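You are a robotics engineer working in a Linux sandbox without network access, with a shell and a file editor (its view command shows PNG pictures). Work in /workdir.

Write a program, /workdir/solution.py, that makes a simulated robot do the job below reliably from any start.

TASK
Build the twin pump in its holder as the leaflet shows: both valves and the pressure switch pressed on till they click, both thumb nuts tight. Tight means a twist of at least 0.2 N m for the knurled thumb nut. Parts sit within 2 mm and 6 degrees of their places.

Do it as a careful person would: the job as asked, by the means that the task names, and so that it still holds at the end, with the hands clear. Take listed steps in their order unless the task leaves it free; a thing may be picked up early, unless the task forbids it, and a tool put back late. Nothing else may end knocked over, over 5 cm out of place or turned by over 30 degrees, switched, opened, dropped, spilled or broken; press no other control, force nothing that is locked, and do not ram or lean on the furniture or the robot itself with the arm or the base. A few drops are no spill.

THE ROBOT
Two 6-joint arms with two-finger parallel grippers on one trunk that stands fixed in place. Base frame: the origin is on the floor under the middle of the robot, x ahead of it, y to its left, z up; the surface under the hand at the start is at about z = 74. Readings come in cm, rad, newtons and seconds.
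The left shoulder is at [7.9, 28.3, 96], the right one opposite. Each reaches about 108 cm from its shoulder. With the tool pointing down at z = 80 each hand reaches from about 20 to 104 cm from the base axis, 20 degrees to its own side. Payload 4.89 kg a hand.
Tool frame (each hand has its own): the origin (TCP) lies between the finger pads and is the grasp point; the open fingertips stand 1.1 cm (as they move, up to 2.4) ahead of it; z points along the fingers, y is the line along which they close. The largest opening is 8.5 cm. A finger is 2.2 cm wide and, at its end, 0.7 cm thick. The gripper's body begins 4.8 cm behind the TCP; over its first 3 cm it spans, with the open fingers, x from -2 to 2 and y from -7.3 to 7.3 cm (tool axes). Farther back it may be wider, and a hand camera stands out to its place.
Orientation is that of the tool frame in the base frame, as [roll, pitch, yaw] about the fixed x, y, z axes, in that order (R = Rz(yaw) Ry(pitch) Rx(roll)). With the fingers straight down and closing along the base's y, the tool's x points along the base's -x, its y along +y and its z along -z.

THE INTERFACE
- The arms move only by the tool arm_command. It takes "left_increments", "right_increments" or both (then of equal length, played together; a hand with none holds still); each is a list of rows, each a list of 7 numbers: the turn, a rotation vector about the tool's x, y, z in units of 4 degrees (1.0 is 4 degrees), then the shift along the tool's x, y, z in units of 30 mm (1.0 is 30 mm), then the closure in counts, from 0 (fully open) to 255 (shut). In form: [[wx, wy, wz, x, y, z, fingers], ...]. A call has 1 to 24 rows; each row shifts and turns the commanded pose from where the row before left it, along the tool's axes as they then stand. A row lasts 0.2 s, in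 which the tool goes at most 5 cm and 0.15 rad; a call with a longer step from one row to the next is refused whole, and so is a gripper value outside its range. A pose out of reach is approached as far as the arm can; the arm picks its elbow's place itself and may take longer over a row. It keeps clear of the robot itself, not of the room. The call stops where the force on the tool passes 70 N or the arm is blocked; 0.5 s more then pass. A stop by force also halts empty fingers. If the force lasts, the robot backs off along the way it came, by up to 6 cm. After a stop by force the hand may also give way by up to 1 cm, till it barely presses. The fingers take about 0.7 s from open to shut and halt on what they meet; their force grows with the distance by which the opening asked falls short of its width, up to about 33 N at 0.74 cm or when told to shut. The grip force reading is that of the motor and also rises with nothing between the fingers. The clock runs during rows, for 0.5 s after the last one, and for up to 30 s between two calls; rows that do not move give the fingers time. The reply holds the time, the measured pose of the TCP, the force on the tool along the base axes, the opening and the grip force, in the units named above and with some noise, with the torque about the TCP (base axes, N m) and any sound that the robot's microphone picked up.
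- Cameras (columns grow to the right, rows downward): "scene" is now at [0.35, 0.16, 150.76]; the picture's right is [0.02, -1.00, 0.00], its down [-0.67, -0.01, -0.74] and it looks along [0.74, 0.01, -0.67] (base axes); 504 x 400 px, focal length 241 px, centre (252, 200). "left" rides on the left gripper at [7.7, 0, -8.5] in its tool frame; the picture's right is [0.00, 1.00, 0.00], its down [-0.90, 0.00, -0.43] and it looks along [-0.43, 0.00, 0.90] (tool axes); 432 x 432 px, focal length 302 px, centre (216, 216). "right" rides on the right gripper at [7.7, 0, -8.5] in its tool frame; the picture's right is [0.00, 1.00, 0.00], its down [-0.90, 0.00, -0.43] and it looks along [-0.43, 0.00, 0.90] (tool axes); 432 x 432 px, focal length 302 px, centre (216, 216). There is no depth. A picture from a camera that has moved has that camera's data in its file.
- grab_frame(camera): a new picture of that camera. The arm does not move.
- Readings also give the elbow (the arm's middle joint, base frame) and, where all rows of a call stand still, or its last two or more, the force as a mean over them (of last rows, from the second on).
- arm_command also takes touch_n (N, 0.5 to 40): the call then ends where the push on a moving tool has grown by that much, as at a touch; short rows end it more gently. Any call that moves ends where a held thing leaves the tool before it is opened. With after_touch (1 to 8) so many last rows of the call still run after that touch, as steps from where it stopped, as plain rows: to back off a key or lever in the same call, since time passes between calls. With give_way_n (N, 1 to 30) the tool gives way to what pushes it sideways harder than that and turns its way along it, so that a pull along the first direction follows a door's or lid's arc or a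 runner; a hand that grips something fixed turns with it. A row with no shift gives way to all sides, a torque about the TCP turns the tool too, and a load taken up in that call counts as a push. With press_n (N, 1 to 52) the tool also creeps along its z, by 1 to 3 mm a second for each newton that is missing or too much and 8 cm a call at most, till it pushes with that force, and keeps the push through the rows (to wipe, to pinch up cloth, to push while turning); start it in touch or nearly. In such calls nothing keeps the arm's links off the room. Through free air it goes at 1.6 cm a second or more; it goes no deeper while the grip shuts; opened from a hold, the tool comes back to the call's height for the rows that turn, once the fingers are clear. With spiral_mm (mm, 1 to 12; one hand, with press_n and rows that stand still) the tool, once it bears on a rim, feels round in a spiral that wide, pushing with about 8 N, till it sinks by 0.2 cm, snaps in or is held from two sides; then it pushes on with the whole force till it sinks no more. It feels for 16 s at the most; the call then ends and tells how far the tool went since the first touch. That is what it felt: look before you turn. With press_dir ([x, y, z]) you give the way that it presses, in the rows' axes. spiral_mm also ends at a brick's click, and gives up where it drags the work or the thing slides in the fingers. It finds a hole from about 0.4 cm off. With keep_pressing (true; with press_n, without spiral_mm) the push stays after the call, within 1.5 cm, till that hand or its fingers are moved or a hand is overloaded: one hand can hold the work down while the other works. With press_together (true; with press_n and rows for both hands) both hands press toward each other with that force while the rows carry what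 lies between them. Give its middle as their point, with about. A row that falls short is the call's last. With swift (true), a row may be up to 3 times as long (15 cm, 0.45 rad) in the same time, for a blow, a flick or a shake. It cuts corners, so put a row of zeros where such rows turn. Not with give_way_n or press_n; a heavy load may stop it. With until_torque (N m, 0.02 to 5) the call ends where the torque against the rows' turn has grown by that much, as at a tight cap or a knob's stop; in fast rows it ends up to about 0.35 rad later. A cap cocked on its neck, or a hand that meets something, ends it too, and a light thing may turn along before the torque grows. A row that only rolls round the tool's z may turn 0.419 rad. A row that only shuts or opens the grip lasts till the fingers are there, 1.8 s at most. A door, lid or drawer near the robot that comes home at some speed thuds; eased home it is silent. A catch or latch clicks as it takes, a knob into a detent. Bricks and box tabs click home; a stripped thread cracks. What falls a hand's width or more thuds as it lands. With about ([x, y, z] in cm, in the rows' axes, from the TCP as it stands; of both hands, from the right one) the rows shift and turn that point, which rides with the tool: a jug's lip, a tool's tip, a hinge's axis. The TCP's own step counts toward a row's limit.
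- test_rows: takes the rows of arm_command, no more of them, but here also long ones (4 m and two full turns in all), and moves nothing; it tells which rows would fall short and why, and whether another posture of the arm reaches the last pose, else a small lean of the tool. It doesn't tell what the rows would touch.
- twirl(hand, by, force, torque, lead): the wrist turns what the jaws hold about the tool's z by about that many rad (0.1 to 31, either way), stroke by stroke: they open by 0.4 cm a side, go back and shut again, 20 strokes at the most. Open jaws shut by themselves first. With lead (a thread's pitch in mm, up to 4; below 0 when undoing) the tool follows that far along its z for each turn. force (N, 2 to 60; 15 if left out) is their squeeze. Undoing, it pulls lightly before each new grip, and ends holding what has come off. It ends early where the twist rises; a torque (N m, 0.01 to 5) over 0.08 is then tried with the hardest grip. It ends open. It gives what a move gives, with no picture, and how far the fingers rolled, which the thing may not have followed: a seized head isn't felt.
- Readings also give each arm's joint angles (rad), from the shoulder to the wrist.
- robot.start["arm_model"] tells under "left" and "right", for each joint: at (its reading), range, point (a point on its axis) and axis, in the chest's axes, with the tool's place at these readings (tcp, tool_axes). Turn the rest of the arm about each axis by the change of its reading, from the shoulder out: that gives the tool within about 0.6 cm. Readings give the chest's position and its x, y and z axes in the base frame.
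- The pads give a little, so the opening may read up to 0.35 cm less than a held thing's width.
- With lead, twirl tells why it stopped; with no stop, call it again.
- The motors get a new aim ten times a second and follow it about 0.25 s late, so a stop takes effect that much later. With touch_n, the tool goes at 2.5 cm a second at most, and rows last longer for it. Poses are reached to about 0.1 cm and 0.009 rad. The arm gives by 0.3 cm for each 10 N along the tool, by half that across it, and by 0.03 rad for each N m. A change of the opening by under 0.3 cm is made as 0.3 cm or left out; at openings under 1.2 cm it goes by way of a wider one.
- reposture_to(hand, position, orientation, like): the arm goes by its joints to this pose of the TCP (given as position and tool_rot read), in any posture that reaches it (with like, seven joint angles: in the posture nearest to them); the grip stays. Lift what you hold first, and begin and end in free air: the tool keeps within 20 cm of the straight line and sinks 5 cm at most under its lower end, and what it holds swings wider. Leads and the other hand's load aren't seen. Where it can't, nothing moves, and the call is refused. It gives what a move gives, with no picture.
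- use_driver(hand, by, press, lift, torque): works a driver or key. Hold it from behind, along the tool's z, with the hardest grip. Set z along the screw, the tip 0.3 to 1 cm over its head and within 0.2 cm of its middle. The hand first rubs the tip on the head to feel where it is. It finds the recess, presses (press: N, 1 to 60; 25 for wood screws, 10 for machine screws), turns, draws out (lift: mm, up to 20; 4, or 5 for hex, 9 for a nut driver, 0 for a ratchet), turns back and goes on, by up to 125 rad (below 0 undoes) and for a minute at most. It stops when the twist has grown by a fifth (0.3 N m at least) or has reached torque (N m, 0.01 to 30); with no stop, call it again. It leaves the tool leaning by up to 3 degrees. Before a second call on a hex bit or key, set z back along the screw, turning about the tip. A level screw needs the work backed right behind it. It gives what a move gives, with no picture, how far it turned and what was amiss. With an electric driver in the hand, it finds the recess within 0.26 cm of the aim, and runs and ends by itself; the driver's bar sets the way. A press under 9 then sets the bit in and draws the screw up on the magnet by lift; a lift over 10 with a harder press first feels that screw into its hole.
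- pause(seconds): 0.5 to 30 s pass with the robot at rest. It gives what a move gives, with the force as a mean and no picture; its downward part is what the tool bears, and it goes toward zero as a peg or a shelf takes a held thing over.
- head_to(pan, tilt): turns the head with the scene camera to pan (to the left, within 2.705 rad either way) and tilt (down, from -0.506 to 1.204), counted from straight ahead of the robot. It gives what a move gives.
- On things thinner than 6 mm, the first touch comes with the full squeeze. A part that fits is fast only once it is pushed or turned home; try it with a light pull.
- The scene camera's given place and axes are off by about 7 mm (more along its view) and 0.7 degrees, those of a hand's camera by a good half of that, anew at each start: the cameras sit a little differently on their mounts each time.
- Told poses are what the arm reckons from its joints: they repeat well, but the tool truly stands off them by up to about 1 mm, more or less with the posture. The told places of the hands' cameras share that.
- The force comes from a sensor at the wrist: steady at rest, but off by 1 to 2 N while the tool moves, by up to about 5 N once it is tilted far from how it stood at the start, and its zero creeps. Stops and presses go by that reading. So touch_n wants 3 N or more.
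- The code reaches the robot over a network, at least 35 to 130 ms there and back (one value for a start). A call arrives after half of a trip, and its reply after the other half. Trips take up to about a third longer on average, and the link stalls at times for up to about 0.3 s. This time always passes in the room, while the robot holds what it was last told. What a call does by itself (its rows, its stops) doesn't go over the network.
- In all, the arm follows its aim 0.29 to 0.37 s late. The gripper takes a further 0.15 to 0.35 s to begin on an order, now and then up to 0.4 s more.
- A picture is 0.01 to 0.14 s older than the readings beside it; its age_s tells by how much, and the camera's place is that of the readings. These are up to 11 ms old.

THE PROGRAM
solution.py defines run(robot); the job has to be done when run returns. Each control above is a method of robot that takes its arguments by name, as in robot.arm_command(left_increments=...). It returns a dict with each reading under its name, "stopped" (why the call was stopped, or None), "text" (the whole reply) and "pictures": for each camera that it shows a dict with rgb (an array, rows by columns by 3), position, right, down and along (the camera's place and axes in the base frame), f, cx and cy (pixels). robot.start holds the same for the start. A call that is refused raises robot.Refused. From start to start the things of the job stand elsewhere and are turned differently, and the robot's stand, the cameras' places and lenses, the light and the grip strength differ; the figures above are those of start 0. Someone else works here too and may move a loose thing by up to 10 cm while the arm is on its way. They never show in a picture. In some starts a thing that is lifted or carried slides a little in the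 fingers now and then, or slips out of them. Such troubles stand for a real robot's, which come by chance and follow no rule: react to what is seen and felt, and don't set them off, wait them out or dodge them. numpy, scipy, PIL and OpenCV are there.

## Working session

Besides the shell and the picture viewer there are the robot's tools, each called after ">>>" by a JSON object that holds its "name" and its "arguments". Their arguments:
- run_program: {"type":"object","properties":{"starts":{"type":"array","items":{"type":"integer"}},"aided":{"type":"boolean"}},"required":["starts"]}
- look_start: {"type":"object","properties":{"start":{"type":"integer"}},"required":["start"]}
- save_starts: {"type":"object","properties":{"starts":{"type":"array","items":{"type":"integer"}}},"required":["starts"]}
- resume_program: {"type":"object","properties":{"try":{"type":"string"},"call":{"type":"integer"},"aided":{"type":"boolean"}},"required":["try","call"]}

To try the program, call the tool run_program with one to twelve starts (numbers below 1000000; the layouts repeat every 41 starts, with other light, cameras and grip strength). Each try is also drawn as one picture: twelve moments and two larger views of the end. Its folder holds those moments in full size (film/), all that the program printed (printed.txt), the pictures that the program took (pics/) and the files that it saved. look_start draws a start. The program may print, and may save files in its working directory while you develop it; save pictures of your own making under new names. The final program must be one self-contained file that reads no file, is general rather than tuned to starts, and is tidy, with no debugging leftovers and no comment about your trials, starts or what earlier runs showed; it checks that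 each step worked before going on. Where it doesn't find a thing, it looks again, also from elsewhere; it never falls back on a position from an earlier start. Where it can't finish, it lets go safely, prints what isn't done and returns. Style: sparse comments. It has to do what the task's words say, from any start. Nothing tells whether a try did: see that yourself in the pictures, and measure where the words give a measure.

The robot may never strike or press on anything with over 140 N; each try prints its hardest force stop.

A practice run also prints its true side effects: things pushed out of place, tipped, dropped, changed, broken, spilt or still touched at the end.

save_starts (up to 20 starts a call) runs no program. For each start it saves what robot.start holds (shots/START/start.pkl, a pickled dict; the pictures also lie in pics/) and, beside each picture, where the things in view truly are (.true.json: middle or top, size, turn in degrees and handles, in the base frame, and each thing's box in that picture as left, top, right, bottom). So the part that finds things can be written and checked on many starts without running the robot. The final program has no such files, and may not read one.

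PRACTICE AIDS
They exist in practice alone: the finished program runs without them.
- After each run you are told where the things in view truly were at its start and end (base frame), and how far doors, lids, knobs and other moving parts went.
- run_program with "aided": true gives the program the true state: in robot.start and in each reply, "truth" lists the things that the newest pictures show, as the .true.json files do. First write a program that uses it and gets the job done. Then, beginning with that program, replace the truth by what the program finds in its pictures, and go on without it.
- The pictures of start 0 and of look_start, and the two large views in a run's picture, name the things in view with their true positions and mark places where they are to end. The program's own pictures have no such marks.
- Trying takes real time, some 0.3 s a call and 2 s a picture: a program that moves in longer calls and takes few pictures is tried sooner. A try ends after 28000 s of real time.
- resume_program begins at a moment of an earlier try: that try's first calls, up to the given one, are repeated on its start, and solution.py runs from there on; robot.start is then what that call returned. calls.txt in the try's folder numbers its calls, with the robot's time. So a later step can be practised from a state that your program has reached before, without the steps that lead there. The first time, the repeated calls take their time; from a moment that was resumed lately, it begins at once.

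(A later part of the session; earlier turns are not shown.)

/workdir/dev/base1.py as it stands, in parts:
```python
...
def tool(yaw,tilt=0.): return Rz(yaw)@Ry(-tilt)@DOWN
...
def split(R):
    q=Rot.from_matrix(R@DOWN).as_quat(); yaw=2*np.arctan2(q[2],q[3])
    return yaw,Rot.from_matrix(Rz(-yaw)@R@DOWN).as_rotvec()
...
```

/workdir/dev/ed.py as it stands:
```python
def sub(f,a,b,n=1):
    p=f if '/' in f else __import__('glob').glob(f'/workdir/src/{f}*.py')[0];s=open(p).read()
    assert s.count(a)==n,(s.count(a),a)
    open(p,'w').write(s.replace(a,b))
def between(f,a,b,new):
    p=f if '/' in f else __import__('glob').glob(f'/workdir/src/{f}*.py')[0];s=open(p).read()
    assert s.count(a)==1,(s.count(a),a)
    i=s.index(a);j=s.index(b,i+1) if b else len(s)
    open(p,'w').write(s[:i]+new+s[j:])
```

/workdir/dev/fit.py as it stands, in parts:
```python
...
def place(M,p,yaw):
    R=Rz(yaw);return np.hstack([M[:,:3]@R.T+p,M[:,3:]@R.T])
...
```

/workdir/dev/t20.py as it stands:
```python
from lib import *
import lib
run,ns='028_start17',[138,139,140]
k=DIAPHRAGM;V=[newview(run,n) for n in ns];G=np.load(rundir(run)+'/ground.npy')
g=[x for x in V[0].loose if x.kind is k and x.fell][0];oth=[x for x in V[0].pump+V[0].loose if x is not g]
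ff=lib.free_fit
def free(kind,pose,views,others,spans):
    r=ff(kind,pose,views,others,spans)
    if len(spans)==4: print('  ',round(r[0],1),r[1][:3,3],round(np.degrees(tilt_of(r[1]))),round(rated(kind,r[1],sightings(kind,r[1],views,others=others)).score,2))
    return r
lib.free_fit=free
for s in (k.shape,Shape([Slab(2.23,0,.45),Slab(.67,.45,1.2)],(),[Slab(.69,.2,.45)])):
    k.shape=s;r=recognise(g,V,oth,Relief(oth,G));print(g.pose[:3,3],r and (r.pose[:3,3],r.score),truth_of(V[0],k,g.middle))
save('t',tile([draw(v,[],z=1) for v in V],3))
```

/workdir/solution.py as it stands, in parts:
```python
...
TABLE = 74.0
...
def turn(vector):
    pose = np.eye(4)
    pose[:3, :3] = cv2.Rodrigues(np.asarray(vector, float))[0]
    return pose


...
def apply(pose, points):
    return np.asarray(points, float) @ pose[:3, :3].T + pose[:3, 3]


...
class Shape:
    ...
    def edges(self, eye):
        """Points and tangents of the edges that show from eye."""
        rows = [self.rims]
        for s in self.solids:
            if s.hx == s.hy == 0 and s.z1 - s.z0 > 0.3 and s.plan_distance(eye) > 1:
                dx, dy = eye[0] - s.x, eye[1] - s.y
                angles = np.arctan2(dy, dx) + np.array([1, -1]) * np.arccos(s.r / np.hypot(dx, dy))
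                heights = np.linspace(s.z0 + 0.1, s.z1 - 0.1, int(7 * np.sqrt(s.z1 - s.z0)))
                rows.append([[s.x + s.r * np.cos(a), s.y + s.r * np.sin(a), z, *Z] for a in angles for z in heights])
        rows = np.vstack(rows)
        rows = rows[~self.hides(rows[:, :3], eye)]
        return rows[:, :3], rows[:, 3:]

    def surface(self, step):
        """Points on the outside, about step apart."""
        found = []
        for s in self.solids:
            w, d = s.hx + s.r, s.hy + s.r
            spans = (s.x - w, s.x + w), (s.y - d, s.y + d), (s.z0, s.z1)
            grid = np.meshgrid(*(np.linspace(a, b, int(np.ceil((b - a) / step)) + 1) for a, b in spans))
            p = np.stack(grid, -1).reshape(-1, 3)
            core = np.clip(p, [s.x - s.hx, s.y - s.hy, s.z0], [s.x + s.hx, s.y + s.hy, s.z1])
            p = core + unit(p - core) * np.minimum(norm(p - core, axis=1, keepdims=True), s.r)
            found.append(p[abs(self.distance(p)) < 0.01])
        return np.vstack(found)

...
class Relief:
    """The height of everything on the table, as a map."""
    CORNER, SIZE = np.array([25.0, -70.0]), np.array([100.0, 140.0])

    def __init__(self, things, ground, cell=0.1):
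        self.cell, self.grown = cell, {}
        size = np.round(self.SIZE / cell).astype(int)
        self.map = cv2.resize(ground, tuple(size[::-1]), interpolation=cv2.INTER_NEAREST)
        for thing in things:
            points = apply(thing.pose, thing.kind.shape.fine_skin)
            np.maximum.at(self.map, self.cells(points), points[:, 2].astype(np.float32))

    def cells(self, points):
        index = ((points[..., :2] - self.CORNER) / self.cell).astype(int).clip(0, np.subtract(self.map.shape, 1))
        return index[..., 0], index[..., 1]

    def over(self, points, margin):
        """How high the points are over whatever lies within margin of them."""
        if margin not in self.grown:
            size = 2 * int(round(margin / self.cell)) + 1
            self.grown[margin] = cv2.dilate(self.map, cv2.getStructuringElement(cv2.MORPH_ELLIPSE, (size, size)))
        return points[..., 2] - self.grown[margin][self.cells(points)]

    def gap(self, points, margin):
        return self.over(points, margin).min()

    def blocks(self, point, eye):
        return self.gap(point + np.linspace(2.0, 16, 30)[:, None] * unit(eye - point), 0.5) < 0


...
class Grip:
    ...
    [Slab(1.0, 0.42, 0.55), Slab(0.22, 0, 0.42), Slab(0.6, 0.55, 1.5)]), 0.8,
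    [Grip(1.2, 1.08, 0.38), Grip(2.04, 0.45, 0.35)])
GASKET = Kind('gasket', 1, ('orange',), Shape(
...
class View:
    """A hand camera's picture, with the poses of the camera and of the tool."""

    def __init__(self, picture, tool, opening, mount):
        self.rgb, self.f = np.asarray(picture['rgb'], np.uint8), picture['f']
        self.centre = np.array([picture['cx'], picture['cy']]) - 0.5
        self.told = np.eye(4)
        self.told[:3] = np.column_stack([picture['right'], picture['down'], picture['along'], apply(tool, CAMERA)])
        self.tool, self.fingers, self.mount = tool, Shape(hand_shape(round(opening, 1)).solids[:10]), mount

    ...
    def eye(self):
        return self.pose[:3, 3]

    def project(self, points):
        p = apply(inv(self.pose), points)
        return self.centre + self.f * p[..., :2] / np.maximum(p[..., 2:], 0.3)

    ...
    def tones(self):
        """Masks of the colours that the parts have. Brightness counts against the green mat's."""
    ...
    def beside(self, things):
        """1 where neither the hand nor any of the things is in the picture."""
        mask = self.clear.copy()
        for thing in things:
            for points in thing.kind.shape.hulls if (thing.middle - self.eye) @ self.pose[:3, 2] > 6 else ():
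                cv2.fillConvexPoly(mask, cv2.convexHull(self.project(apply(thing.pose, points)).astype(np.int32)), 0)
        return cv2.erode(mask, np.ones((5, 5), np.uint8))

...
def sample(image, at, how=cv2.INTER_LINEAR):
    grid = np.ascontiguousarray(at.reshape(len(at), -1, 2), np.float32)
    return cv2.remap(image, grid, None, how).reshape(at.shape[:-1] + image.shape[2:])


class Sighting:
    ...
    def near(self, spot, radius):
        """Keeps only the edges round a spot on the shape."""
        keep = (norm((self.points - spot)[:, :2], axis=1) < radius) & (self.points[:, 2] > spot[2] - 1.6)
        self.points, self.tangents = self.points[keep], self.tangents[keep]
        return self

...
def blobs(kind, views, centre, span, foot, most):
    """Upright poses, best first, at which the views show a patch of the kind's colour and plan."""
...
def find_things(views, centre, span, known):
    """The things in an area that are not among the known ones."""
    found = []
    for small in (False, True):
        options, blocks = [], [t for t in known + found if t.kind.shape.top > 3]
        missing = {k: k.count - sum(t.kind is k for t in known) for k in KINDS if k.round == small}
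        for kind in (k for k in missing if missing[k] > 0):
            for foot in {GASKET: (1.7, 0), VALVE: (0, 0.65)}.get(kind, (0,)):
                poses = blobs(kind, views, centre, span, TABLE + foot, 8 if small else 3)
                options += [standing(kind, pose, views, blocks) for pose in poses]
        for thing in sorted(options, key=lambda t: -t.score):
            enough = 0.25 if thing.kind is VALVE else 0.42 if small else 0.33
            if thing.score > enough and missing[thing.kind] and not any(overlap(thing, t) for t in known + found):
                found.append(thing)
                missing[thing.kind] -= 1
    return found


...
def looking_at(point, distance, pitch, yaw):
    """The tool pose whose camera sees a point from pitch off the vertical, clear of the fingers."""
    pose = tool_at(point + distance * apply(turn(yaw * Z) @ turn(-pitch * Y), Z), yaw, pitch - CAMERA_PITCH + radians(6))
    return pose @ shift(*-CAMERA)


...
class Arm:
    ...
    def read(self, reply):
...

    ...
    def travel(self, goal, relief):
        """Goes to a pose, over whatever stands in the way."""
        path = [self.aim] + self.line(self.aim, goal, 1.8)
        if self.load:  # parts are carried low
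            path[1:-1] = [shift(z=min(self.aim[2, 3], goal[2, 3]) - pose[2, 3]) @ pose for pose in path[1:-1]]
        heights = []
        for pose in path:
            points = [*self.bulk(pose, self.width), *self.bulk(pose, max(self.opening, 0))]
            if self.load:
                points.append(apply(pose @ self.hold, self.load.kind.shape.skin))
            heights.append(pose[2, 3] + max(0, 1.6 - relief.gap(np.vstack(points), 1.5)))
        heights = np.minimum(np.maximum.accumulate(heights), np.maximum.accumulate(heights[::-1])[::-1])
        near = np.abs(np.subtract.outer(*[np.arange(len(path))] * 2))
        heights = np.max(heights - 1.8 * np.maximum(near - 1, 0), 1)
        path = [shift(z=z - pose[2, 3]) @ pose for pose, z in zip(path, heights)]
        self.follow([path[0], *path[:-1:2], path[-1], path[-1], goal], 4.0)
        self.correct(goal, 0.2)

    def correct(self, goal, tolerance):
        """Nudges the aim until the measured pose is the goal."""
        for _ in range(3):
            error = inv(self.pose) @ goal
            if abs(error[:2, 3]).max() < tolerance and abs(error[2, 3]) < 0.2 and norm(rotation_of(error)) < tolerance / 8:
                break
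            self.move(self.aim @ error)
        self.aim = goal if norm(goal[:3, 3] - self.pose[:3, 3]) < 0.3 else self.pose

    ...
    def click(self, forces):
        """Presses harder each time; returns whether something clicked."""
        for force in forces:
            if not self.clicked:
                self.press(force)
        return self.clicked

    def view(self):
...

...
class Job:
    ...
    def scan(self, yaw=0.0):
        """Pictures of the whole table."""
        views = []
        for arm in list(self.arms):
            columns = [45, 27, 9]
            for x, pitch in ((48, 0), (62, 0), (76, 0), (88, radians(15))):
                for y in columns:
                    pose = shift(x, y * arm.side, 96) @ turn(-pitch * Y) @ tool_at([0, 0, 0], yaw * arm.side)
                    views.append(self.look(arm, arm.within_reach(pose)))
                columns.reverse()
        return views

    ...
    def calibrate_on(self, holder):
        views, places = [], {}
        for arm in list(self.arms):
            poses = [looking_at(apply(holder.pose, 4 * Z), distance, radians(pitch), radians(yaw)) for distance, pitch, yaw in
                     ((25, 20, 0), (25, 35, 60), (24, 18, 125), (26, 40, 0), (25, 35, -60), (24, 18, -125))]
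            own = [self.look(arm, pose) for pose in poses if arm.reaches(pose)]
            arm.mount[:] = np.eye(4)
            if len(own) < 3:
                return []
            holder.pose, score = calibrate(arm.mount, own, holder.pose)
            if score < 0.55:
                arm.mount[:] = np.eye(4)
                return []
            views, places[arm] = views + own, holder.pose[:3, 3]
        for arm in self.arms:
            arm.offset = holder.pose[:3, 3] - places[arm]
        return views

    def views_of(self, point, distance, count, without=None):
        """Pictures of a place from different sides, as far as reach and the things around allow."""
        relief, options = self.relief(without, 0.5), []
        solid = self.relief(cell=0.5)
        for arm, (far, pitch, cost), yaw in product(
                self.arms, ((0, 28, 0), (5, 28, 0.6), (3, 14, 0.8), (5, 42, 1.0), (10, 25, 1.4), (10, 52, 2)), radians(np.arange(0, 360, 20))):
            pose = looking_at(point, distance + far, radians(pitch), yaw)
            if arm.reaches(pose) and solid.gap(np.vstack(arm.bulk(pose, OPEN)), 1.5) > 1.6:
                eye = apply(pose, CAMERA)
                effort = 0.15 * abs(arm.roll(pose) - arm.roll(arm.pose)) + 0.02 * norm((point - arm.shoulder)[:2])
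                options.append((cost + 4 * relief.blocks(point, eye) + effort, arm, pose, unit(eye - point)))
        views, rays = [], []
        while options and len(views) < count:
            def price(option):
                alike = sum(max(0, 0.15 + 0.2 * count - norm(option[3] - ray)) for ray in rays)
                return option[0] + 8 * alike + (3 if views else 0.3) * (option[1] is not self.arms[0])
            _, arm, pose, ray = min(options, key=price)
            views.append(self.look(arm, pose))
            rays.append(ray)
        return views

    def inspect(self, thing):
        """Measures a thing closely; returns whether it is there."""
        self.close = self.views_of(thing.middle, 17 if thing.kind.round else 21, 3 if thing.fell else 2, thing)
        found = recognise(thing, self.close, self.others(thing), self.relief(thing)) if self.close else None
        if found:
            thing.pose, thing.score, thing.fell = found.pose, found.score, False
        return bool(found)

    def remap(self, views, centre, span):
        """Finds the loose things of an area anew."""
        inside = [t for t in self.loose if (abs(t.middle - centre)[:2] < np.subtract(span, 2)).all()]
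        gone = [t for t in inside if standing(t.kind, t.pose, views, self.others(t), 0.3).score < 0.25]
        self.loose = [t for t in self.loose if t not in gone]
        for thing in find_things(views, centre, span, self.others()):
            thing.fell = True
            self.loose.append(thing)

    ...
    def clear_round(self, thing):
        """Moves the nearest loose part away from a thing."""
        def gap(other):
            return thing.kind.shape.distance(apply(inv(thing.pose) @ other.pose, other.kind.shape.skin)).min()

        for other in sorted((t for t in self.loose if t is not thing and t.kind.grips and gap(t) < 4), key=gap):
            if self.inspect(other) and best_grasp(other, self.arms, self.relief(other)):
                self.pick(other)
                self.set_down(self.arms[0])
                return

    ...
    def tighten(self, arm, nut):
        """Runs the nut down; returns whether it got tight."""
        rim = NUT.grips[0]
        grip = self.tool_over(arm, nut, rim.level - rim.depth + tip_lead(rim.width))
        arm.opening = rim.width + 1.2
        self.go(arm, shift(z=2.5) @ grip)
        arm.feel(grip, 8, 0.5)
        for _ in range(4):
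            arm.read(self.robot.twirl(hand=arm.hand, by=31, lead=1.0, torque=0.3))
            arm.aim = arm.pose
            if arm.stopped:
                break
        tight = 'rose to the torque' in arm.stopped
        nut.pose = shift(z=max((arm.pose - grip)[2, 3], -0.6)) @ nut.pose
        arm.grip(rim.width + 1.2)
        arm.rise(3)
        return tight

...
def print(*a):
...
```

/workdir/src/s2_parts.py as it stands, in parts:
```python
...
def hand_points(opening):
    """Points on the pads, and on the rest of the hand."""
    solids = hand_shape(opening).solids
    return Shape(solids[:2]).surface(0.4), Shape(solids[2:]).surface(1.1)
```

View /workdir/pics/t.png

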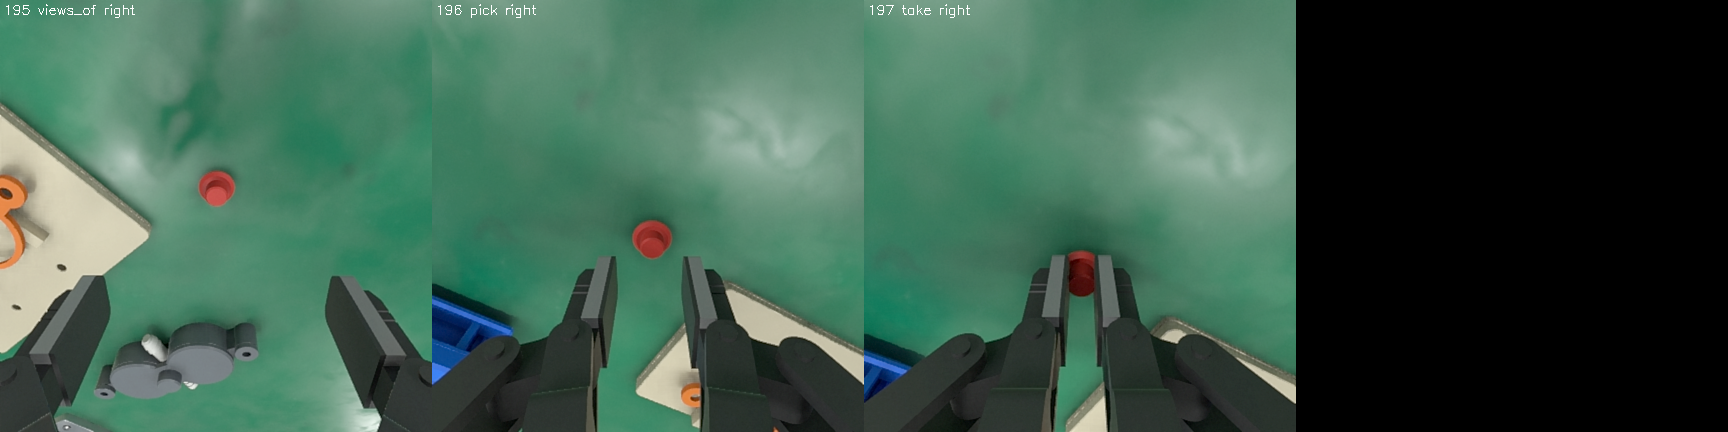

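```bash
cd /workdir/dev && python3 - <<'E'
from ed import *
sub('s2',"Grip(1.2, 1.08, 0.38)","Grip(1.2, 1.15, 0.35)")
E
cd /workdir && cat src/s[0-9]*.py > solution.py && python3 -c "import solution" && python3 - <<'E'
import ast,re,collections
s=open('/workdir/solution.py').read();t=ast.parse(s)
names=collections.Counter(re.findall(r'[A-Za-z_]\w*',re.sub(r'""".*?"""','',s,flags=re.S)))
defs=[n.name for n in ast.walk(t) if isinstance(n,(ast.FunctionDef,ast.ClassDef))]
defs+=[n.id for n in ast.walk(t) if isinstance(n,ast.Name) and isinstance(n.ctx,ast.Store)]
defs+=[n.attr for n in ast.walk(t) if isinstance(n,ast.Attribute) and isinstance(n.ctx,ast.Store)]
defs+=[a.asname or a.name for n in ast.walk(t) if isinstance(n,(ast.Import,ast.ImportFrom)) for a in n.names]
print('once:',sorted({d for d in defs if names[d]<2}))
for f in ast.walk(t):
    if isinstance(f,ast.FunctionDef):
        loads={n.id for n in ast.walk(f) if isinstance(n,ast.Name) and isinstance(n.ctx,ast.Load)}
        st={n.id for n in ast.walk(f) if isinstance(n,ast.Name) and isinstance(n.ctx,ast.Store)}|{a.arg for a in f.args.args}
        u=st-loads-{'_','self'}
        if u: print(f.name,u)
L=s.splitlines();print(len(L),'lines; docstrings',s.count('"""')//2,'comments',sum('#' in l for l in L),'longest',max(map(len,L)),sum(len(l)>125 for l in L))
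for i,l in enumerate(L):
    if len(l)>125: print(i+1,l)
E
grep -n "open(\|pickle\|truth\|start [0-9]" solution.py
```

```text
once: []
1505 lines; docstrings 75 comments 30 longest 143 9
337     return float(np.interp(opening, [0, 0.9, 1.8, 3.1, 4.5, 5.8, 7.2, 8.5], [2.39, 2.43, 2.43, 2.34, 2.17, 1.93, 1.58, 1.08]))
401         hue, sat, val = cv2.split(cv2.cvtColor(cv2.GaussianBlur(self.rgb.astype(np.float32), (0, 0), 0.8), cv2.COLOR_RGB2HSV))
679     grid = np.mgrid[0.25:Relief.SIZE[0]:0.5, 0.25:Relief.SIZE[1]:0.5, 0:1][..., 0].transpose(1, 2, 0) + [*Relief.CORNER, TABLE]
682         votes = votes + sample(view.beside(things) * np.where(view.tones['mat'], -2, 1).astype(np.float32), view.project(grid))
693     grid = np.mgrid[-span:span:cell, -span:span:cell, 0.2:16 if span < 20 else 3:cell].transpose(1, 2, 3, 0) + [*centre[:2], TABLE]
722     plans = sorted(blobs(kind, views, place, (14, 14), place[2] - kind.face, 8), key=lambda p: norm(p[:2, 3] - place[:2]) > 6)
1020     places = [(grip, thing.pose @ shift(x, 0, grip.level) @ turn(grip.swing)) for grip in kind.grips for x in {grip.x, -grip.x}]
1137             poses = [looking_at(apply(holder.pose, 4 * Z), distance, radians(pitch), radians(yaw)) for distance, pitch, yaw in
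1157                 self.arms, ((0, 28, 0), (5, 28, 0.6), (3, 14, 0.8), (5, 42, 1.0), (10, 25, 1.4), (10, 52, 2)), radians(np.arange(0, 360, 20))):
```

```bash
cd /workdir/dev && grep -n "Grip(1.2, 1.15, 0.35)" ../src/s2_parts.py && python3 - <<'E'
from ed import *
import glob,re
sub('s2',"""    return float(np.interp(opening, [0, 0.9, 1.8, 3.1, 4.5, 5.8, 7.2, 8.5], [2.39, 2.43, 2.43, 2.34, 2.17, 1.93, 1.58, 1.08]))""",
"""    return float(np.interp(opening, [0, 0.9, 1.8, 3.1, 4.5, 5.8, 7.2, 8.5],
                           [2.39, 2.43, 2.43, 2.34, 2.17, 1.93, 1.58, 1.08]))""")
sub('s3',"""        hue, sat, val = cv2.split(cv2.cvtColor(cv2.GaussianBlur(self.rgb.astype(np.float32), (0, 0), 0.8), cv2.COLOR_RGB2HSV))""",
"""        smooth = cv2.GaussianBlur(self.rgb.astype(np.float32), (0, 0), 0.8)
        hue, sat, val = cv2.split(cv2.cvtColor(smooth, cv2.COLOR_RGB2HSV))""")
sub('s3',"""    grid = np.mgrid[0.25:Relief.SIZE[0]:0.5, 0.25:Relief.SIZE[1]:0.5, 0:1][..., 0].transpose(1, 2, 0) + [*Relief.CORNER, TABLE]""",
"""    grid = np.mgrid[0.25:Relief.SIZE[0]:0.5, 0.25:Relief.SIZE[1]:0.5, 0:1][..., 0].transpose(1, 2, 0)
    grid = grid + [*Relief.CORNER, TABLE]""")
sub('s3',"""        votes = votes + sample(view.beside(things) * np.where(view.tones['mat'], -2, 1).astype(np.float32), view.project(grid))""",
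"""        vote = np.where(view.tones['mat'], -2, 1).astype(np.float32)
        votes = votes + sample(view.beside(things) * vote, view.project(grid))""")
sub('s3',"""0.2:16 if span < 20 else 3:cell].transpose(1, 2, 3, 0) + [*centre[:2], TABLE]""",
"""0.2:16 if span < 20 else 3:cell].transpose(1, 2, 3, 0)
    grid = grid + [*centre[:2], TABLE]""")
sub('s3',"""    plans = sorted(blobs(kind, views, place, (14, 14), place[2] - kind.face, 8), key=lambda p: norm(p[:2, 3] - place[:2]) > 6)""",
"""    plans = blobs(kind, views, place, (14, 14), place[2] - kind.face, 8)
    plans.sort(key=lambda p: norm(p[:2, 3] - place[:2]) > 6)""")
sub('s5',"""@ turn(grip.swing)) for grip in kind.grips for x in {grip.x, -grip.x}]""","""@ turn(grip.swing))
              for grip in kind.grips for x in {grip.x, -grip.x}]""")
sub('s5',"""        views, places = [], {}
        for arm in list(self.arms):
            poses = [looking_at(apply(holder.pose, 4 * Z), distance, radians(pitch), radians(yaw)) for distance, pitch, yaw in
                     ((25, 20, 0), (25, 35, 60), (24, 18, 125), (26, 40, 0), (25, 35, -60), (24, 18, -125))]
""","""        stands = (25, 20, 0), (25, 35, 60), (24, 18, 125), (26, 40, 0), (25, 35, -60), (24, 18, -125)
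        views, places = [], {}
        for arm in list(self.arms):
            poses = [looking_at(apply(holder.pose, 4 * Z), far, radians(pitch), radians(yaw)) for far, pitch, yaw in stands]
""")
sub('s5',"""        for arm, (far, pitch, cost), yaw in product(
                self.arms, ((0, 28, 0), (5, 28, 0.6), (3, 14, 0.8), (5, 42, 1.0), (10, 25, 1.4), (10, 52, 2)), radians(np.arange(0, 360, 20))):
""","""        stands = (0, 28, 0), (5, 28, 0.6), (3, 14, 0.8), (5, 42, 1.0), (10, 25, 1.4), (10, 52, 2)
        for arm, (far, pitch, cost), yaw in product(self.arms, stands, radians(np.arange(0, 360, 20))):
""")
drop=['The height of everything on the table, as a map.','Points on the outside, about step apart.','Keeps only the edges round a spot on the shape.',
'The things in an area that are not among the known ones.','Goes to a pose, over whatever stands in the way.','Pictures of the whole table.',
'Moves the nearest loose part away from a thing.','Finds the loose things of an area anew.','Points on the pads, and on the rest of the hand.',
'Nudges the aim until the measured pose is the goal.','Points and tangents of the edges that show from eye.',"A hand camera's picture, with the poses of the camera and of the tool.",
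'Presses harder each time; returns whether something clicked.','Runs the nut down; returns whether it got tight.','Measures a thing closely; returns whether it is there.']
for d in drop:
    n=0
    for p in glob.glob('/workdir/src/s*.py'):
        s=open(p).read();t,k=re.subn(r' *"""'+re.escape(d)+r'"""\n(\n(?=    def))?','',s);n+=k;open(p,'w').write(t)
    assert n==1,d
E
cd /workdir && cat src/s[0-9]*.py > solution.py && python3 -c "import solution" && diff -r src bak/src029 | grep -c . ; awk 'length>125' solution.py; wc -l solution.py; cd dev && python3 t20.py | grep -c name && python3 t16.py 2>&1 | grep -c array; cp -r ../src ../bak/src031
```

```text
66:    [Grip(1.2, 1.15, 0.35), Grip(2.04, 0.45, 0.35)])
88
1496 solution.py
2
20
```

>>> {"name": "run_program", "arguments": {"starts": [30,31,32,33,34,35,36,37,38,39,40]}}

```text
start 30: the program ran to its end; ended at 1673 s after 775 calls; force stops 0; side effects: none; picture: runs/031_start30/film.png
truly, at the start (base frame, cm): twin motor unit middle [86.1, 19.7, 80.9], turned -48.0 degrees; brass drive hub middle [81.5, 9.4, 74.8], turned 163.0 degrees; hub bearing middle [80.0, 30.5, 74.4], turned 155.0 degrees; wobble plate middle [64.6, 8.0, 74.8], turned -170.0 degrees; twin pump diaphragm middle [43.8, 7.5, 74.6], turned -173.0 degrees; valve plate middle [56.8, -5.0, 74.7], turned -22.0 degrees; brass drive hub middle [88.0, -4.4, 74.8], turned 2.0 degrees; hub bearing middle [72.2, 5.4, 74.4], turned -5.0 degrees; wobble plate middle [62.2, 35.3, 74.8], turned -39.0 degrees; twin pump diaphragm middle [58.4, 20.8, 74.6], turned 60.0 degrees; valve plate middle [75.4, -13.0, 74.7], turned -119.0 degrees; drive housing middle [48.3, -25.8, 75.8], turned 49.0 degrees; head gasket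 middle [90.2, -26.2, 75.9], turned -93.0 degrees; twin pump head middle [67.2, -32.6, 75.6], turned -83.0 degrees; umbrella valve middle [102.4, -24.3, 74.8], turned 110.0 degrees; knurled thumb nut middle [64.9, 15.1, 74.7], turned 133.0 degrees
truly, at the end (base frame, cm): twin motor unit middle [69.5, -5.0, 81.7], turned -89.0 degrees; twin pump diaphragm middle [69.5, -7.8, 84.4], turned 168.0 degrees; valve plate middle [69.5, -7.9, 84.9], turned -3.0 degrees; twin pump diaphragm middle [69.4, -2.2, 84.4], turned 31.0 degrees; valve plate middle [69.4, -2.2, 84.9], turned -168.0 degrees; drive housing middle [69.4, -5.0, 82.9], turned 91.0 degrees; head gasket middle [79.5, -7.3, 74.2], turned -129.0 degrees; twin pump head middle [67.2, -32.6, 75.6], turned -83.0 degrees; umbrella valve middle [69.5, -7.9, 86.0], turned 154.0 degrees; knurled thumb nut middle [64.9, 15.1, 74.7], turned 133.0 degrees; pressure switch middle [60.3, -17.3, 75.3], turned 39.0 degrees
drive hub: it slipped out of the fingers; trying again
gasket: it slipped out of the fingers; trying again
gasket: the fingers missed it; trying again
gasket: the fingers missed it; trying again
gasket: the fingers missed it; trying again
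gasket: the fingers missed it; trying again
gasket: the fingers missed it; trying again
gasket: the fingers missed it; trying again
gasket: the fingers missed it; trying again
gasket: the fingers missed it; trying again
gasket: the fingers missed it; trying again
gasket: the fingers missed it; trying again
gasket: the fingers missed it; trying again
gasket: the fingers missed it; trying again
gasket: the fingers missed it; trying again
gasket: the fingers missed it; trying again
gasket: the fingers missed it; trying again
gasket: the fingers missed it; trying again
gasket: the fingers missed it; trying again
gasket: the fingers missed it; trying again
gasket: the fingers missed it; trying again
gasket: the fingers missed it; trying again
gasket: the fingers missed it; trying again
gasket: the fingers missed it; trying again
gasket: the fingers missed it; trying again
Stopped: the gasket would not go home. Not done: gasket, pump head, thumb nut, thumb nut, pressure switch

start 31: the program ran to its end; ended at 1612 s after 654 calls; force stops 0; side effects: none; picture: runs/031_start31/film.png
truly, at the start (base frame, cm): twin motor unit middle [61.2, 40.7, 80.9], turned 122.0 degrees; brass drive hub middle [77.2, -22.5, 74.8], turned -65.0 degrees; hub bearing middle [87.6, 10.1, 74.4], turned 22.0 degrees; wobble plate middle [92.7, 0.4, 74.8], turned -153.0 degrees; twin pump diaphragm middle [75.4, -11.1, 74.6], turned -17.0 degrees; valve plate middle [54.5, 13.1, 74.7], turned -17.0 degrees; brass drive hub middle [61.7, 5.9, 74.8], turned 48.0 degrees; hub bearing middle [61.0, -0.2, 74.4], turned -43.0 degrees; wobble plate middle [52.1, 20.4, 74.8], turned -161.0 degrees; twin pump diaphragm middle [74.0, 27.6, 74.6], turned -152.0 degrees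; valve plate middle [65.5, -17.2, 74.7], turned 43.0 degrees; drive housing middle [52.5, -13.9, 75.8], turned -156.0 degrees; head gasket middle [93.5, -25.3, 75.9], turned -90.0 degrees; twin pump head middle [70.9, -32.7, 75.6], turned 3.0 degrees; umbrella valve middle [76.4, -17.3, 74.8], turned 28.0 degrees; knurled thumb nut middle [80.5, 5.3, 74.7], turned -91.0 degrees
truly, at the end (base frame, cm): twin motor unit middle [69.5, -5.0, 81.7], turned 89.0 degrees; drive housing middle [69.5, -5.0, 82.9], turned -91.0 degrees; head gasket middle [69.5, -5.0, 84.9], turned -90.0 degrees; twin pump head middle [69.5, -5.0, 86.6], turned 90.0 degrees; knurled thumb nut middle [69.6, 1.8, 88.0], turned -155.0 degrees; knurled thumb nut middle [69.4, -11.8, 88.0], turned -48.0 degrees; pressure switch middle [69.5, -5.0, 88.6], turned 52.0 degrees
The pump is built.

start 32: the program ran to its end; ended at 1733 s after 709 calls; force stops 0; side effects: none; picture: runs/031_start32/film.png
truly, at the start (base frame, cm): twin motor unit middle [91.4, 4.4, 80.9], turned 90.0 degrees; brass drive hub middle [79.3, -16.7, 74.8], turned 4.0 degrees; hub bearing middle [70.5, 25.0, 74.4], turned -8.0 degrees; wobble plate middle [74.7, -5.6, 74.8], turned 77.0 degrees; twin pump diaphragm middle [58.5, 2.8, 74.6], turned -68.0 degrees; valve plate middle [61.2, -16.7, 74.7], turned 47.0 degrees; brass drive hub middle [63.9, -8.3, 74.8], turned 84.0 degrees; hub bearing middle [78.1, 8.2, 74.4], turned 99.0 degrees; wobble plate middle [83.6, 20.1, 74.8], turned -106.0 degrees; twin pump diaphragm middle [81.9, 1.6, 74.6], turned 172.0 degrees; valve plate middle [72.0, 2.6, 74.7], turned -177.0 degrees; drive housing middle [61.8, -39.7, 75.8], turned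 38.0 degrees; head gasket middle [89.8, -43.9, 75.9], turned -95.0 degrees; twin pump head middle [76.0, -37.4, 75.6], turned 88.0 degrees; umbrella valve middle [54.2, -15.6, 74.8], turned -139.0 degrees; knurled thumb nut middle [68.5, -26.9, 74.7], turned -86.0 degrees
truly, at the end (base frame, cm): twin motor unit middle [69.5, -15.0, 81.7], turned 90.0 degrees; brass drive hub middle [69.5, -17.8, 82.1], turned 94.0 degrees; hub bearing middle [69.5, -17.8, 82.5], turned -55.0 degrees; wobble plate middle [69.5, -12.2, 83.0], turned -63.0 degrees; valve plate middle [69.5, -12.2, 84.9], turned 113.0 degrees; wobble plate middle [69.6, -17.8, 83.0], turned -139.0 degrees; drive housing middle [69.5, -15.0, 82.9], turned 89.0 degrees; twin pump head middle [69.5, -15.0, 86.6], turned 89.0 degrees; umbrella valve middle [69.5, -12.2, 86.0], turned -119.0 degrees; knurled thumb nut middle [69.6, -8.2, 88.0], turned -81.0 degrees; knurled thumb nut middle [69.5, -21.8, 88.0], turned -137.0 degrees; pressure switch middle [69.5, -15.0, 88.6], turned -162.0 degrees
bearing: it is not where it was; trying again
wobble plate: it slipped out of the fingers; trying again
The pump is built.

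start 33: the program ran to its end; ended at 1808 s after 709 calls; force stops 0; side effects: none; picture: runs/031_start33/film.png
truly, at the start (base frame, cm): twin motor unit middle [90.8, 31.3, 80.9], turned -160.0 degrees; brass drive hub middle [49.1, -4.6, 74.8], turned -1.0 degrees; hub bearing middle [78.3, 19.2, 74.4], turned -129.0 degrees; wobble plate middle [64.2, -17.2, 74.8], turned 10.0 degrees; twin pump diaphragm middle [67.0, 8.9, 74.6], turned 149.0 degrees; valve plate middle [87.6, 20.1, 74.7], turned -168.0 degrees; brass drive hub middle [58.2, 4.2, 74.8], turned 145.0 degrees; hub bearing middle [82.9, 8.7, 74.4], turned 78.0 degrees; wobble plate middle [62.7, 23.1, 74.8], turned 24.0 degrees; twin pump diaphragm middle [61.2, 32.7, 74.6], turned 79.0 degrees; valve plate middle [61.3, -6.4, 74.7], turned 80.0 degrees; drive housing middle [51.7, -16.2, 75.8], turned 173.0 degrees; head gasket middle [90.3, -26.4, 75.9], turned -90.0 degrees; twin pump head middle [68.2, -29.2, 75.6], turned -91.0 degrees; umbrella valve middle [77.7, 0.5, 74.8], turned 87.0 degrees; knurled thumb nut middle [87.3, -12.0, 74.7], turned 148.0 degrees
truly, at the end (base frame, cm): twin motor unit middle [69.5, -5.0, 81.7], turned 90.0 degrees; drive housing middle [69.5, -5.0, 82.9], turned -90.0 degrees; head gasket middle [69.5, -5.0, 84.9], turned -90.0 degrees; twin pump head middle [69.5, -5.0, 86.6], turned -90.0 degrees; knurled thumb nut middle [69.6, 1.8, 88.0], turned 149.0 degrees; knurled thumb nut middle [69.5, -11.8, 88.0], turned 80.0 degrees; pressure switch middle [69.5, -5.0, 88.6], turned 74.0 degrees
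motor unit: it slipped out of the fingers; trying again
motor unit: it slipped out of the fingers; trying again
drive housing: it slipped out of the fingers; trying again
valve plate: it slipped out of the fingers; trying again
The pump is built.

start 34: the program ran to its end; ended at 1524 s after 609 calls; force stops 0; side effects: none; picture: runs/031_start34/film.png
truly, at the start (base frame, cm): twin motor unit middle [89.8, 12.8, 80.9], turned -100.0 degrees; brass drive hub middle [85.5, -0.9, 74.8], turned -135.0 degrees; hub bearing middle [70.2, 24.8, 74.4], turned 167.0 degrees; wobble plate middle [51.6, 3.6, 74.8], turned 32.0 degrees; twin pump diaphragm middle [60.7, 31.5, 74.6], turned 23.0 degrees; valve plate middle [53.3, -4.6, 74.7], turned 149.0 degrees; brass drive hub middle [70.7, 7.7, 74.8], turned -60.0 degrees; hub bearing middle [79.4, 20.5, 74.4], turned -151.0 degrees; wobble plate middle [50.3, 14.0, 74.8], turned 130.0 degrees; twin pump diaphragm middle [77.7, 4.3, 74.6], turned -32.0 degrees; valve plate middle [74.6, -33.9, 74.7], turned -10.0 degrees; drive housing middle [48.9, -16.9, 75.8], turned 145.0 degrees; head gasket middle [90.0, -36.9, 75.9], turned -78.0 degrees; twin pump head middle [55.3, -37.0, 75.6], turned -85.0 degrees; umbrella valve middle [68.8, -22.4, 74.8], turned 143.0 degrees; knurled thumb nut middle [67.4, 19.0, 74.7], turned -154.0 degrees
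truly, at the end (base frame, cm): twin motor unit middle [69.5, -10.0, 81.7], turned -91.0 degrees; drive housing middle [69.5, -10.0, 82.9], turned 89.0 degrees; head gasket middle [69.5, -10.0, 84.9], turned -91.0 degrees; twin pump head middle [69.5, -10.1, 86.6], turned -91.0 degrees; knurled thumb nut middle [69.4, -16.8, 88.0], turned 137.0 degrees; pressure switch middle [69.5, -10.1, 88.6], turned 84.0 degrees
drive housing: it slipped out of the fingers; trying again
The pump is built.

start 35: the program ran to its end; ended at 1671 s after 681 calls; force stops 0; side effects: none; picture: runs/031_start35/film.png
truly, at the start (base frame, cm): twin motor unit middle [96.5, 21.8, 80.9], turned -84.0 degrees; brass drive hub middle [90.2, 26.6, 74.8], turned -93.0 degrees; hub bearing middle [84.4, 16.2, 74.4], turned -138.0 degrees; wobble plate middle [68.3, 4.2, 74.8], turned -37.0 degrees; twin pump diaphragm middle [99.2, -5.0, 74.6], turned -88.0 degrees; valve plate middle [80.7, -5.0, 74.7], turned -101.0 degrees; brass drive hub middle [59.6, 11.8, 74.8], turned 75.0 degrees; hub bearing middle [69.3, 16.9, 74.4], turned -115.0 degrees; wobble plate middle [71.9, 24.8, 74.8], turned -111.0 degrees; twin pump diaphragm middle [84.1, 9.5, 74.6], turned 164.0 degrees; valve plate middle [83.6, -13.6, 74.7], turned 2.0 degrees; drive housing middle [63.5, -38.1, 75.8], turned 174.0 degrees; head gasket middle [92.6, -40.6, 75.9], turned -112.0 degrees; twin pump head middle [62.3, -14.5, 75.6], turned 143.0 degrees; umbrella valve middle [90.4, -18.8, 74.8], turned 1.0 degrees; knurled thumb nut middle [62.3, 1.2, 74.7], turned -97.0 degrees
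truly, at the end (base frame, cm): twin motor unit middle [74.5, -10.0, 81.7], turned -90.0 degrees; valve plate middle [74.5, -12.8, 84.9], turned -28.0 degrees; wobble plate middle [74.4, -12.8, 83.0], turned -147.0 degrees; twin pump diaphragm middle [74.4, -7.2, 84.4], turned 127.0 degrees; valve plate middle [74.5, -7.2, 84.9], turned -52.0 degrees; drive housing middle [74.4, -10.0, 82.9], turned -90.0 degrees; twin pump head middle [74.5, -10.0, 86.6], turned 90.0 degrees; knurled thumb nut middle [74.5, -3.2, 88.0], turned -106.0 degrees; umbrella valve middle [74.5, -12.8, 86.0], turned 97.0 degrees; pressure switch middle [74.5, -10.0, 88.6], turned 147.0 degrees
drive hub: it slipped out of the fingers; trying again
diaphragm: it is not where it was; trying again
The pump is built.

start 36: the program ran to its end; ended at 1696 s after 696 calls; force stops 0; side effects: none; picture: runs/031_start36/film.png
truly, at the start (base frame, cm): twin motor unit middle [89.2, 26.9, 80.9], turned -92.0 degrees; brass drive hub middle [74.8, 29.2, 74.8], turned 84.0 degrees; hub bearing middle [64.9, 14.3, 74.4], turned -102.0 degrees; wobble plate middle [73.8, 40.0, 74.8], turned 14.0 degrees; twin pump diaphragm middle [43.6, 22.2, 74.6], turned 176.0 degrees; valve plate middle [87.5, 12.2, 74.7], turned 7.0 degrees; brass drive hub middle [77.6, 34.4, 74.8], turned 121.0 degrees; hub bearing middle [80.5, 43.3, 74.4], turned -35.0 degrees; wobble plate middle [66.5, 24.9, 74.8], turned 127.0 degrees; twin pump diaphragm middle [59.2, -2.9, 74.6], turned 138.0 degrees; valve plate middle [76.9, 2.5, 74.7], turned -154.0 degrees; drive housing middle [56.6, -13.9, 75.8], turned -160.0 degrees; head gasket middle [90.5, -18.5, 75.9], turned -90.0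 degrees; twin pump head middle [68.3, -31.8, 75.6], turned -176.0 degrees; umbrella valve middle [67.8, -7.7, 74.8], turned 99.0 degrees; knurled thumb nut middle [75.6, 13.8, 74.7], turned 87.0 degrees
truly, at the end (base frame, cm): twin motor unit middle [69.5, 5.0, 81.7], turned -90.0 degrees; drive housing middle [69.5, 5.0, 82.9], turned -89.0 degrees; head gasket middle [69.5, 5.0, 84.9], turned -89.0 degrees; twin pump head middle [69.5, 5.0, 86.6], turned -89.0 degrees; knurled thumb nut middle [69.4, 11.8, 88.0], turned 107.0 degrees; knurled thumb nut middle [69.5, -1.8, 88.0], turned -169.0 degrees; pressure switch middle [69.5, 5.0, 88.6], turned 105.0 degrees
bearing: it slipped out of the fingers; trying again
pump head: it has turned in the fingers; trying again
The pump is built.

start 37: the program ran to its end; ended at 1595 s after 652 calls; force stops 0; side effects: none; picture: runs/031_start37/film.png
truly, at the start (base frame, cm): twin motor unit middle [89.6, 24.5, 80.9], turned -104.0 degrees; brass drive hub middle [52.6, -2.1, 74.8], turned -98.0 degrees; hub bearing middle [76.5, 25.4, 74.4], turned 58.0 degrees; wobble plate middle [84.9, 9.4, 74.8], turned -117.0 degrees; twin pump diaphragm middle [74.8, 33.8, 74.6], turned -171.0 degrees; valve plate middle [82.3, -4.3, 74.7], turned 22.0 degrees; brass drive hub middle [89.2, -2.6, 74.8], turned 2.0 degrees; hub bearing middle [81.5, 18.6, 74.4], turned -5.0 degrees; wobble plate middle [69.3, 25.6, 74.8], turned -81.0 degrees; twin pump diaphragm middle [58.4, 22.8, 74.6], turned 43.0 degrees; valve plate middle [78.2, -17.7, 74.7], turned 159.0 degrees; drive housing middle [59.8, -40.0, 75.8], turned -60.0 degrees; head gasket middle [90.5, -28.5, 75.9], turned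 -90.0 degrees; twin pump head middle [75.1, -33.3, 75.6], turned -100.0 degrees; umbrella valve middle [104.7, -26.9, 74.8], turned -133.0 degrees; knurled thumb nut middle [59.4, -2.7, 74.7], turned 145.0 degrees
truly, at the end (base frame, cm): twin motor unit middle [69.5, -5.0, 81.7], turned -90.0 degrees; twin pump diaphragm middle [69.5, -7.8, 84.4], turned 143.0 degrees; valve plate middle [69.5, -2.2, 84.9], turned 0.0 degrees; twin pump diaphragm middle [69.4, -2.2, 84.4], turned 3.0 degrees; valve plate middle [69.5, -7.8, 84.9], turned -156.0 degrees; drive housing middle [69.5, -5.0, 82.9], turned -89.0 degrees; head gasket middle [69.5, -5.0, 84.9], turned -90.0 degrees; twin pump head middle [69.5, -5.1, 86.6], turned -89.0 degrees; knurled thumb nut middle [69.4, 1.8, 88.0], turned -152.0 degrees; knurled thumb nut middle [69.5, -11.8, 88.0], turned 177.0 degrees; pressure switch middle [69.5, -5.1, 88.6], turned 138.0 degrees
The pump is built.

start 38: the program ran to its end; ended at 1979 s after 779 calls; force stops 0; side effects: none; picture: runs/031_start38/film.png
truly, at the start (base frame, cm): twin motor unit middle [83.6, 36.9, 80.9], turned 169.0 degrees; brass drive hub middle [96.0, 21.2, 74.8], turned 134.0 degrees; wobble plate middle [59.7, 24.0, 74.8], turned -11.0 degrees; twin pump diaphragm middle [60.7, 34.5, 74.6], turned 158.0 degrees; valve plate middle [92.4, 1.2, 74.7], turned 105.0 degrees; brass drive hub middle [61.6, -6.0, 74.8], turned -132.0 degrees; wobble plate middle [66.7, 27.0, 74.8], turned 143.0 degrees; twin pump diaphragm middle [63.4, 12.7, 74.6], turned -92.0 degrees; valve plate middle [83.1, -7.5, 74.7], turned -178.0 degrees; drive housing middle [53.4, -29.7, 75.8], turned -108.0 degrees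; head gasket middle [91.6, -28.6, 75.9], turned -94.0 degrees; twin pump head middle [66.7, -27.3, 75.6], turned -105.0 degrees; umbrella valve middle [76.3, -12.4, 74.8], turned -132.0 degrees; knurled thumb nut middle [85.7, 11.8, 74.7], turned -28.0 degrees; umbrella valve middle [59.5, -12.5, 74.8], turned 159.0 degrees; knurled thumb nut middle [72.8, 11.7, 74.7], turned -52.0 degrees
truly, at the end (base frame, cm): twin motor unit middle [69.4, -5.0, 81.7], turned 90.0 degrees; drive housing middle [69.5, -5.0, 82.9], turned -90.0 degrees; head gasket middle [69.5, -5.0, 84.9], turned -90.0 degrees; twin pump head middle [69.5, -5.0, 86.6], turned -90.0 degrees; knurled thumb nut middle [69.4, -11.8, 88.0], turned -136.0 degrees; knurled thumb nut middle [69.4, 1.8, 88.0], turned -121.0 degrees; pressure switch middle [69.5, -5.0, 88.6], turned -112.0 degrees
motor unit: it slipped out of the fingers; trying again
motor unit: it slipped out of the fingers; trying again
bearing: it is not where it was; trying again
umbrella valve: it slipped out of the fingers; trying again
thumb nut: it slipped out of the fingers; trying again
pressure switch: it slipped out of the fingers; trying again
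The pump is built.

start 39: the program ran to its end; ended at 1763 s after 734 calls; force stops 0; side effects: none; picture: runs/031_start39/film.png
truly, at the start (base frame, cm): twin motor unit middle [89.8, 15.4, 80.9], turned -89.0 degrees; brass drive hub middle [78.1, 1.8, 74.8], turned -70.0 degrees; hub bearing middle [93.0, -4.7, 74.4], turned -52.0 degrees; wobble plate middle [75.8, 26.9, 74.8], turned -98.0 degrees; twin pump diaphragm middle [70.8, 18.3, 74.6], turned 132.0 degrees; valve plate middle [54.0, -5.0, 74.7], turned -108.0 degrees; brass drive hub middle [85.0, 3.2, 74.8], turned -105.0 degrees; hub bearing middle [69.5, 28.0, 74.4], turned 24.0 degrees; wobble plate middle [102.4, 17.1, 74.8], turned 54.0 degrees; twin pump diaphragm middle [62.8, -4.6, 74.6], turned -13.0 degrees; valve plate middle [58.7, -18.1, 74.7], turned 126.0 degrees; drive housing middle [84.9, -16.5, 75.8], turned -62.0 degrees; head gasket middle [95.8, -39.3, 75.9], turned -91.0 degrees; twin pump head middle [71.5, -39.3, 75.6], turned 106.0 degrees; umbrella valve middle [71.1, -26.9, 74.8], turned 104.0 degrees; knurled thumb nut middle [97.5, -10.0, 74.7], turned 68.0 degrees
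truly, at the end (base frame, cm): twin motor unit middle [74.5, -15.0, 81.7], turned -91.0 degrees; twin pump diaphragm middle [74.5, -17.8, 84.4], turned 118.0 degrees; twin pump diaphragm middle [74.5, -12.2, 84.4], turned 11.0 degrees; valve plate middle [74.5, -12.2, 84.9], turned 165.0 degrees; drive housing middle [74.5, -15.0, 82.9], turned -91.0 degrees; head gasket middle [74.5, -15.0, 84.9], turned -91.0 degrees; twin pump head middle [74.4, -15.1, 86.6], turned 89.0 degrees; knurled thumb nut middle [74.6, -8.2, 88.0], turned -24.0 degrees; pressure switch middle [74.4, -15.1, 88.6], turned -115.0 degrees
diaphragm: it does not go in; trying again
thumb nut: it slipped out of the fingers; trying again
The pump is built.

start 40: the program ran to its end; ended at 1819 s after 768 calls; force stops 0; side effects: none; picture: runs/031_start40/film.png
truly, at the start (base frame, cm): twin motor unit middle [76.9, 36.5, 80.9], turned 79.0 degrees; brass drive hub middle [85.1, 28.3, 74.8], turned 15.0 degrees; hub bearing middle [61.6, 3.6, 74.4], turned -6.0 degrees; wobble plate middle [88.8, -0.3, 74.8], turned 169.0 degrees; twin pump diaphragm middle [52.1, 28.9, 74.6], turned -68.0 degrees; valve plate middle [71.8, 19.5, 74.7], turned 70.0 degrees; brass drive hub middle [80.4, 7.2, 74.8], turned 167.0 degrees; wobble plate middle [60.4, 9.3, 74.8], turned 17.0 degrees; twin pump diaphragm middle [60.6, 22.6, 74.6], turned -6.0 degrees; valve plate middle [61.2, -18.2, 74.7], turned 149.0 degrees; drive housing middle [65.8, -32.3, 75.8], turned -102.0 degrees; head gasket middle [89.8, -25.4, 75.9], turned -89.0 degrees; twin pump head middle [76.0, -23.5, 75.6], turned -88.0 degrees; umbrella valve middle [99.9, -26.7, 74.8], turned -176.0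 degrees; knurled thumb nut middle [61.9, -5.2, 74.7], turned -79.0 degrees; umbrella valve middle [66.0, -11.8, 74.8], turned 145.0 degrees
truly, at the end (base frame, cm): twin motor unit middle [69.5, 0.0, 81.7], turned 90.0 degrees; drive housing middle [69.5, 0.0, 82.9], turned -90.0 degrees; head gasket middle [69.5, 0.0, 84.9], turned -90.0 degrees; twin pump head middle [69.5, 0.0, 86.6], turned -90.0 degrees; knurled thumb nut middle [69.4, 6.8, 88.0], turned -65.0 degrees; knurled thumb nut middle [69.5, -6.8, 88.0], turned 132.0 degrees; pressure switch middle [69.5, 0.0, 88.6], turned -56.0 degrees
The pump is built.
```

```bash
cd /workdir; ls runs/031_start30 runs/031_start30/film | head -30; ls runs/031_start30/pics | wc -l; ls runs/031_start30/pics | tail -8; tail -25 runs/031_start30/calls.txt; cat runs/031_start30/pics/$(ls runs/031_start30/pics | grep json | tail -1)
```

```text
runs/031_start30:
calls.txt
film
film.png
pics
printed.txt
solution.py

runs/031_start30/film:
00_0s.png
01_47s.png
02_81s.png
03_163s.png
04_258s.png
05_408s.png
06_563s.png
07_785s.png
08_970s.png
09_1212s.png
10_1418s.png
11_1673s.png
536
822_right.json
822_right.png
828_right.json
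828_right.png
830_right.json
830_right.png
832_right.json
832_right.png
751 1616.1 s arm_command
752 1617.6 s arm_command
753 1619.0 s arm_command
754 1621.3 s arm_command
755 1621.4 s grab_frame
756 1625.3 s arm_command
757 1625.4 s grab_frame
758 1633.7 s arm_command
759 1633.8 s grab_frame
760 1636.0 s arm_command
761 1638.2 s arm_command
762 1639.7 s arm_command
763 1641.0 s arm_command
764 1643.3 s arm_command
765 1643.4 s grab_frame
766 1647.3 s arm_command
767 1647.5 s grab_frame
768 1655.6 s arm_command
769 1655.7 s grab_frame
770 1657.9 s arm_command
771 1660.1 s arm_command
772 1662.4 s arm_command
773 1663.7 s arm_command
774 1669.3 s arm_command
775 1672.7 s arm_command
{"position": [85.53, -12.25, 87.95], "right": [-0.6302, -0.7763, 0.0032], "down": [-0.6983, 0.5687, 0.4348], "along": [-0.3393, 0.2718, -0.9005], "f": 302.3, "cx": 216.0, "cy": 216.0, "age_s": 0.096}
```

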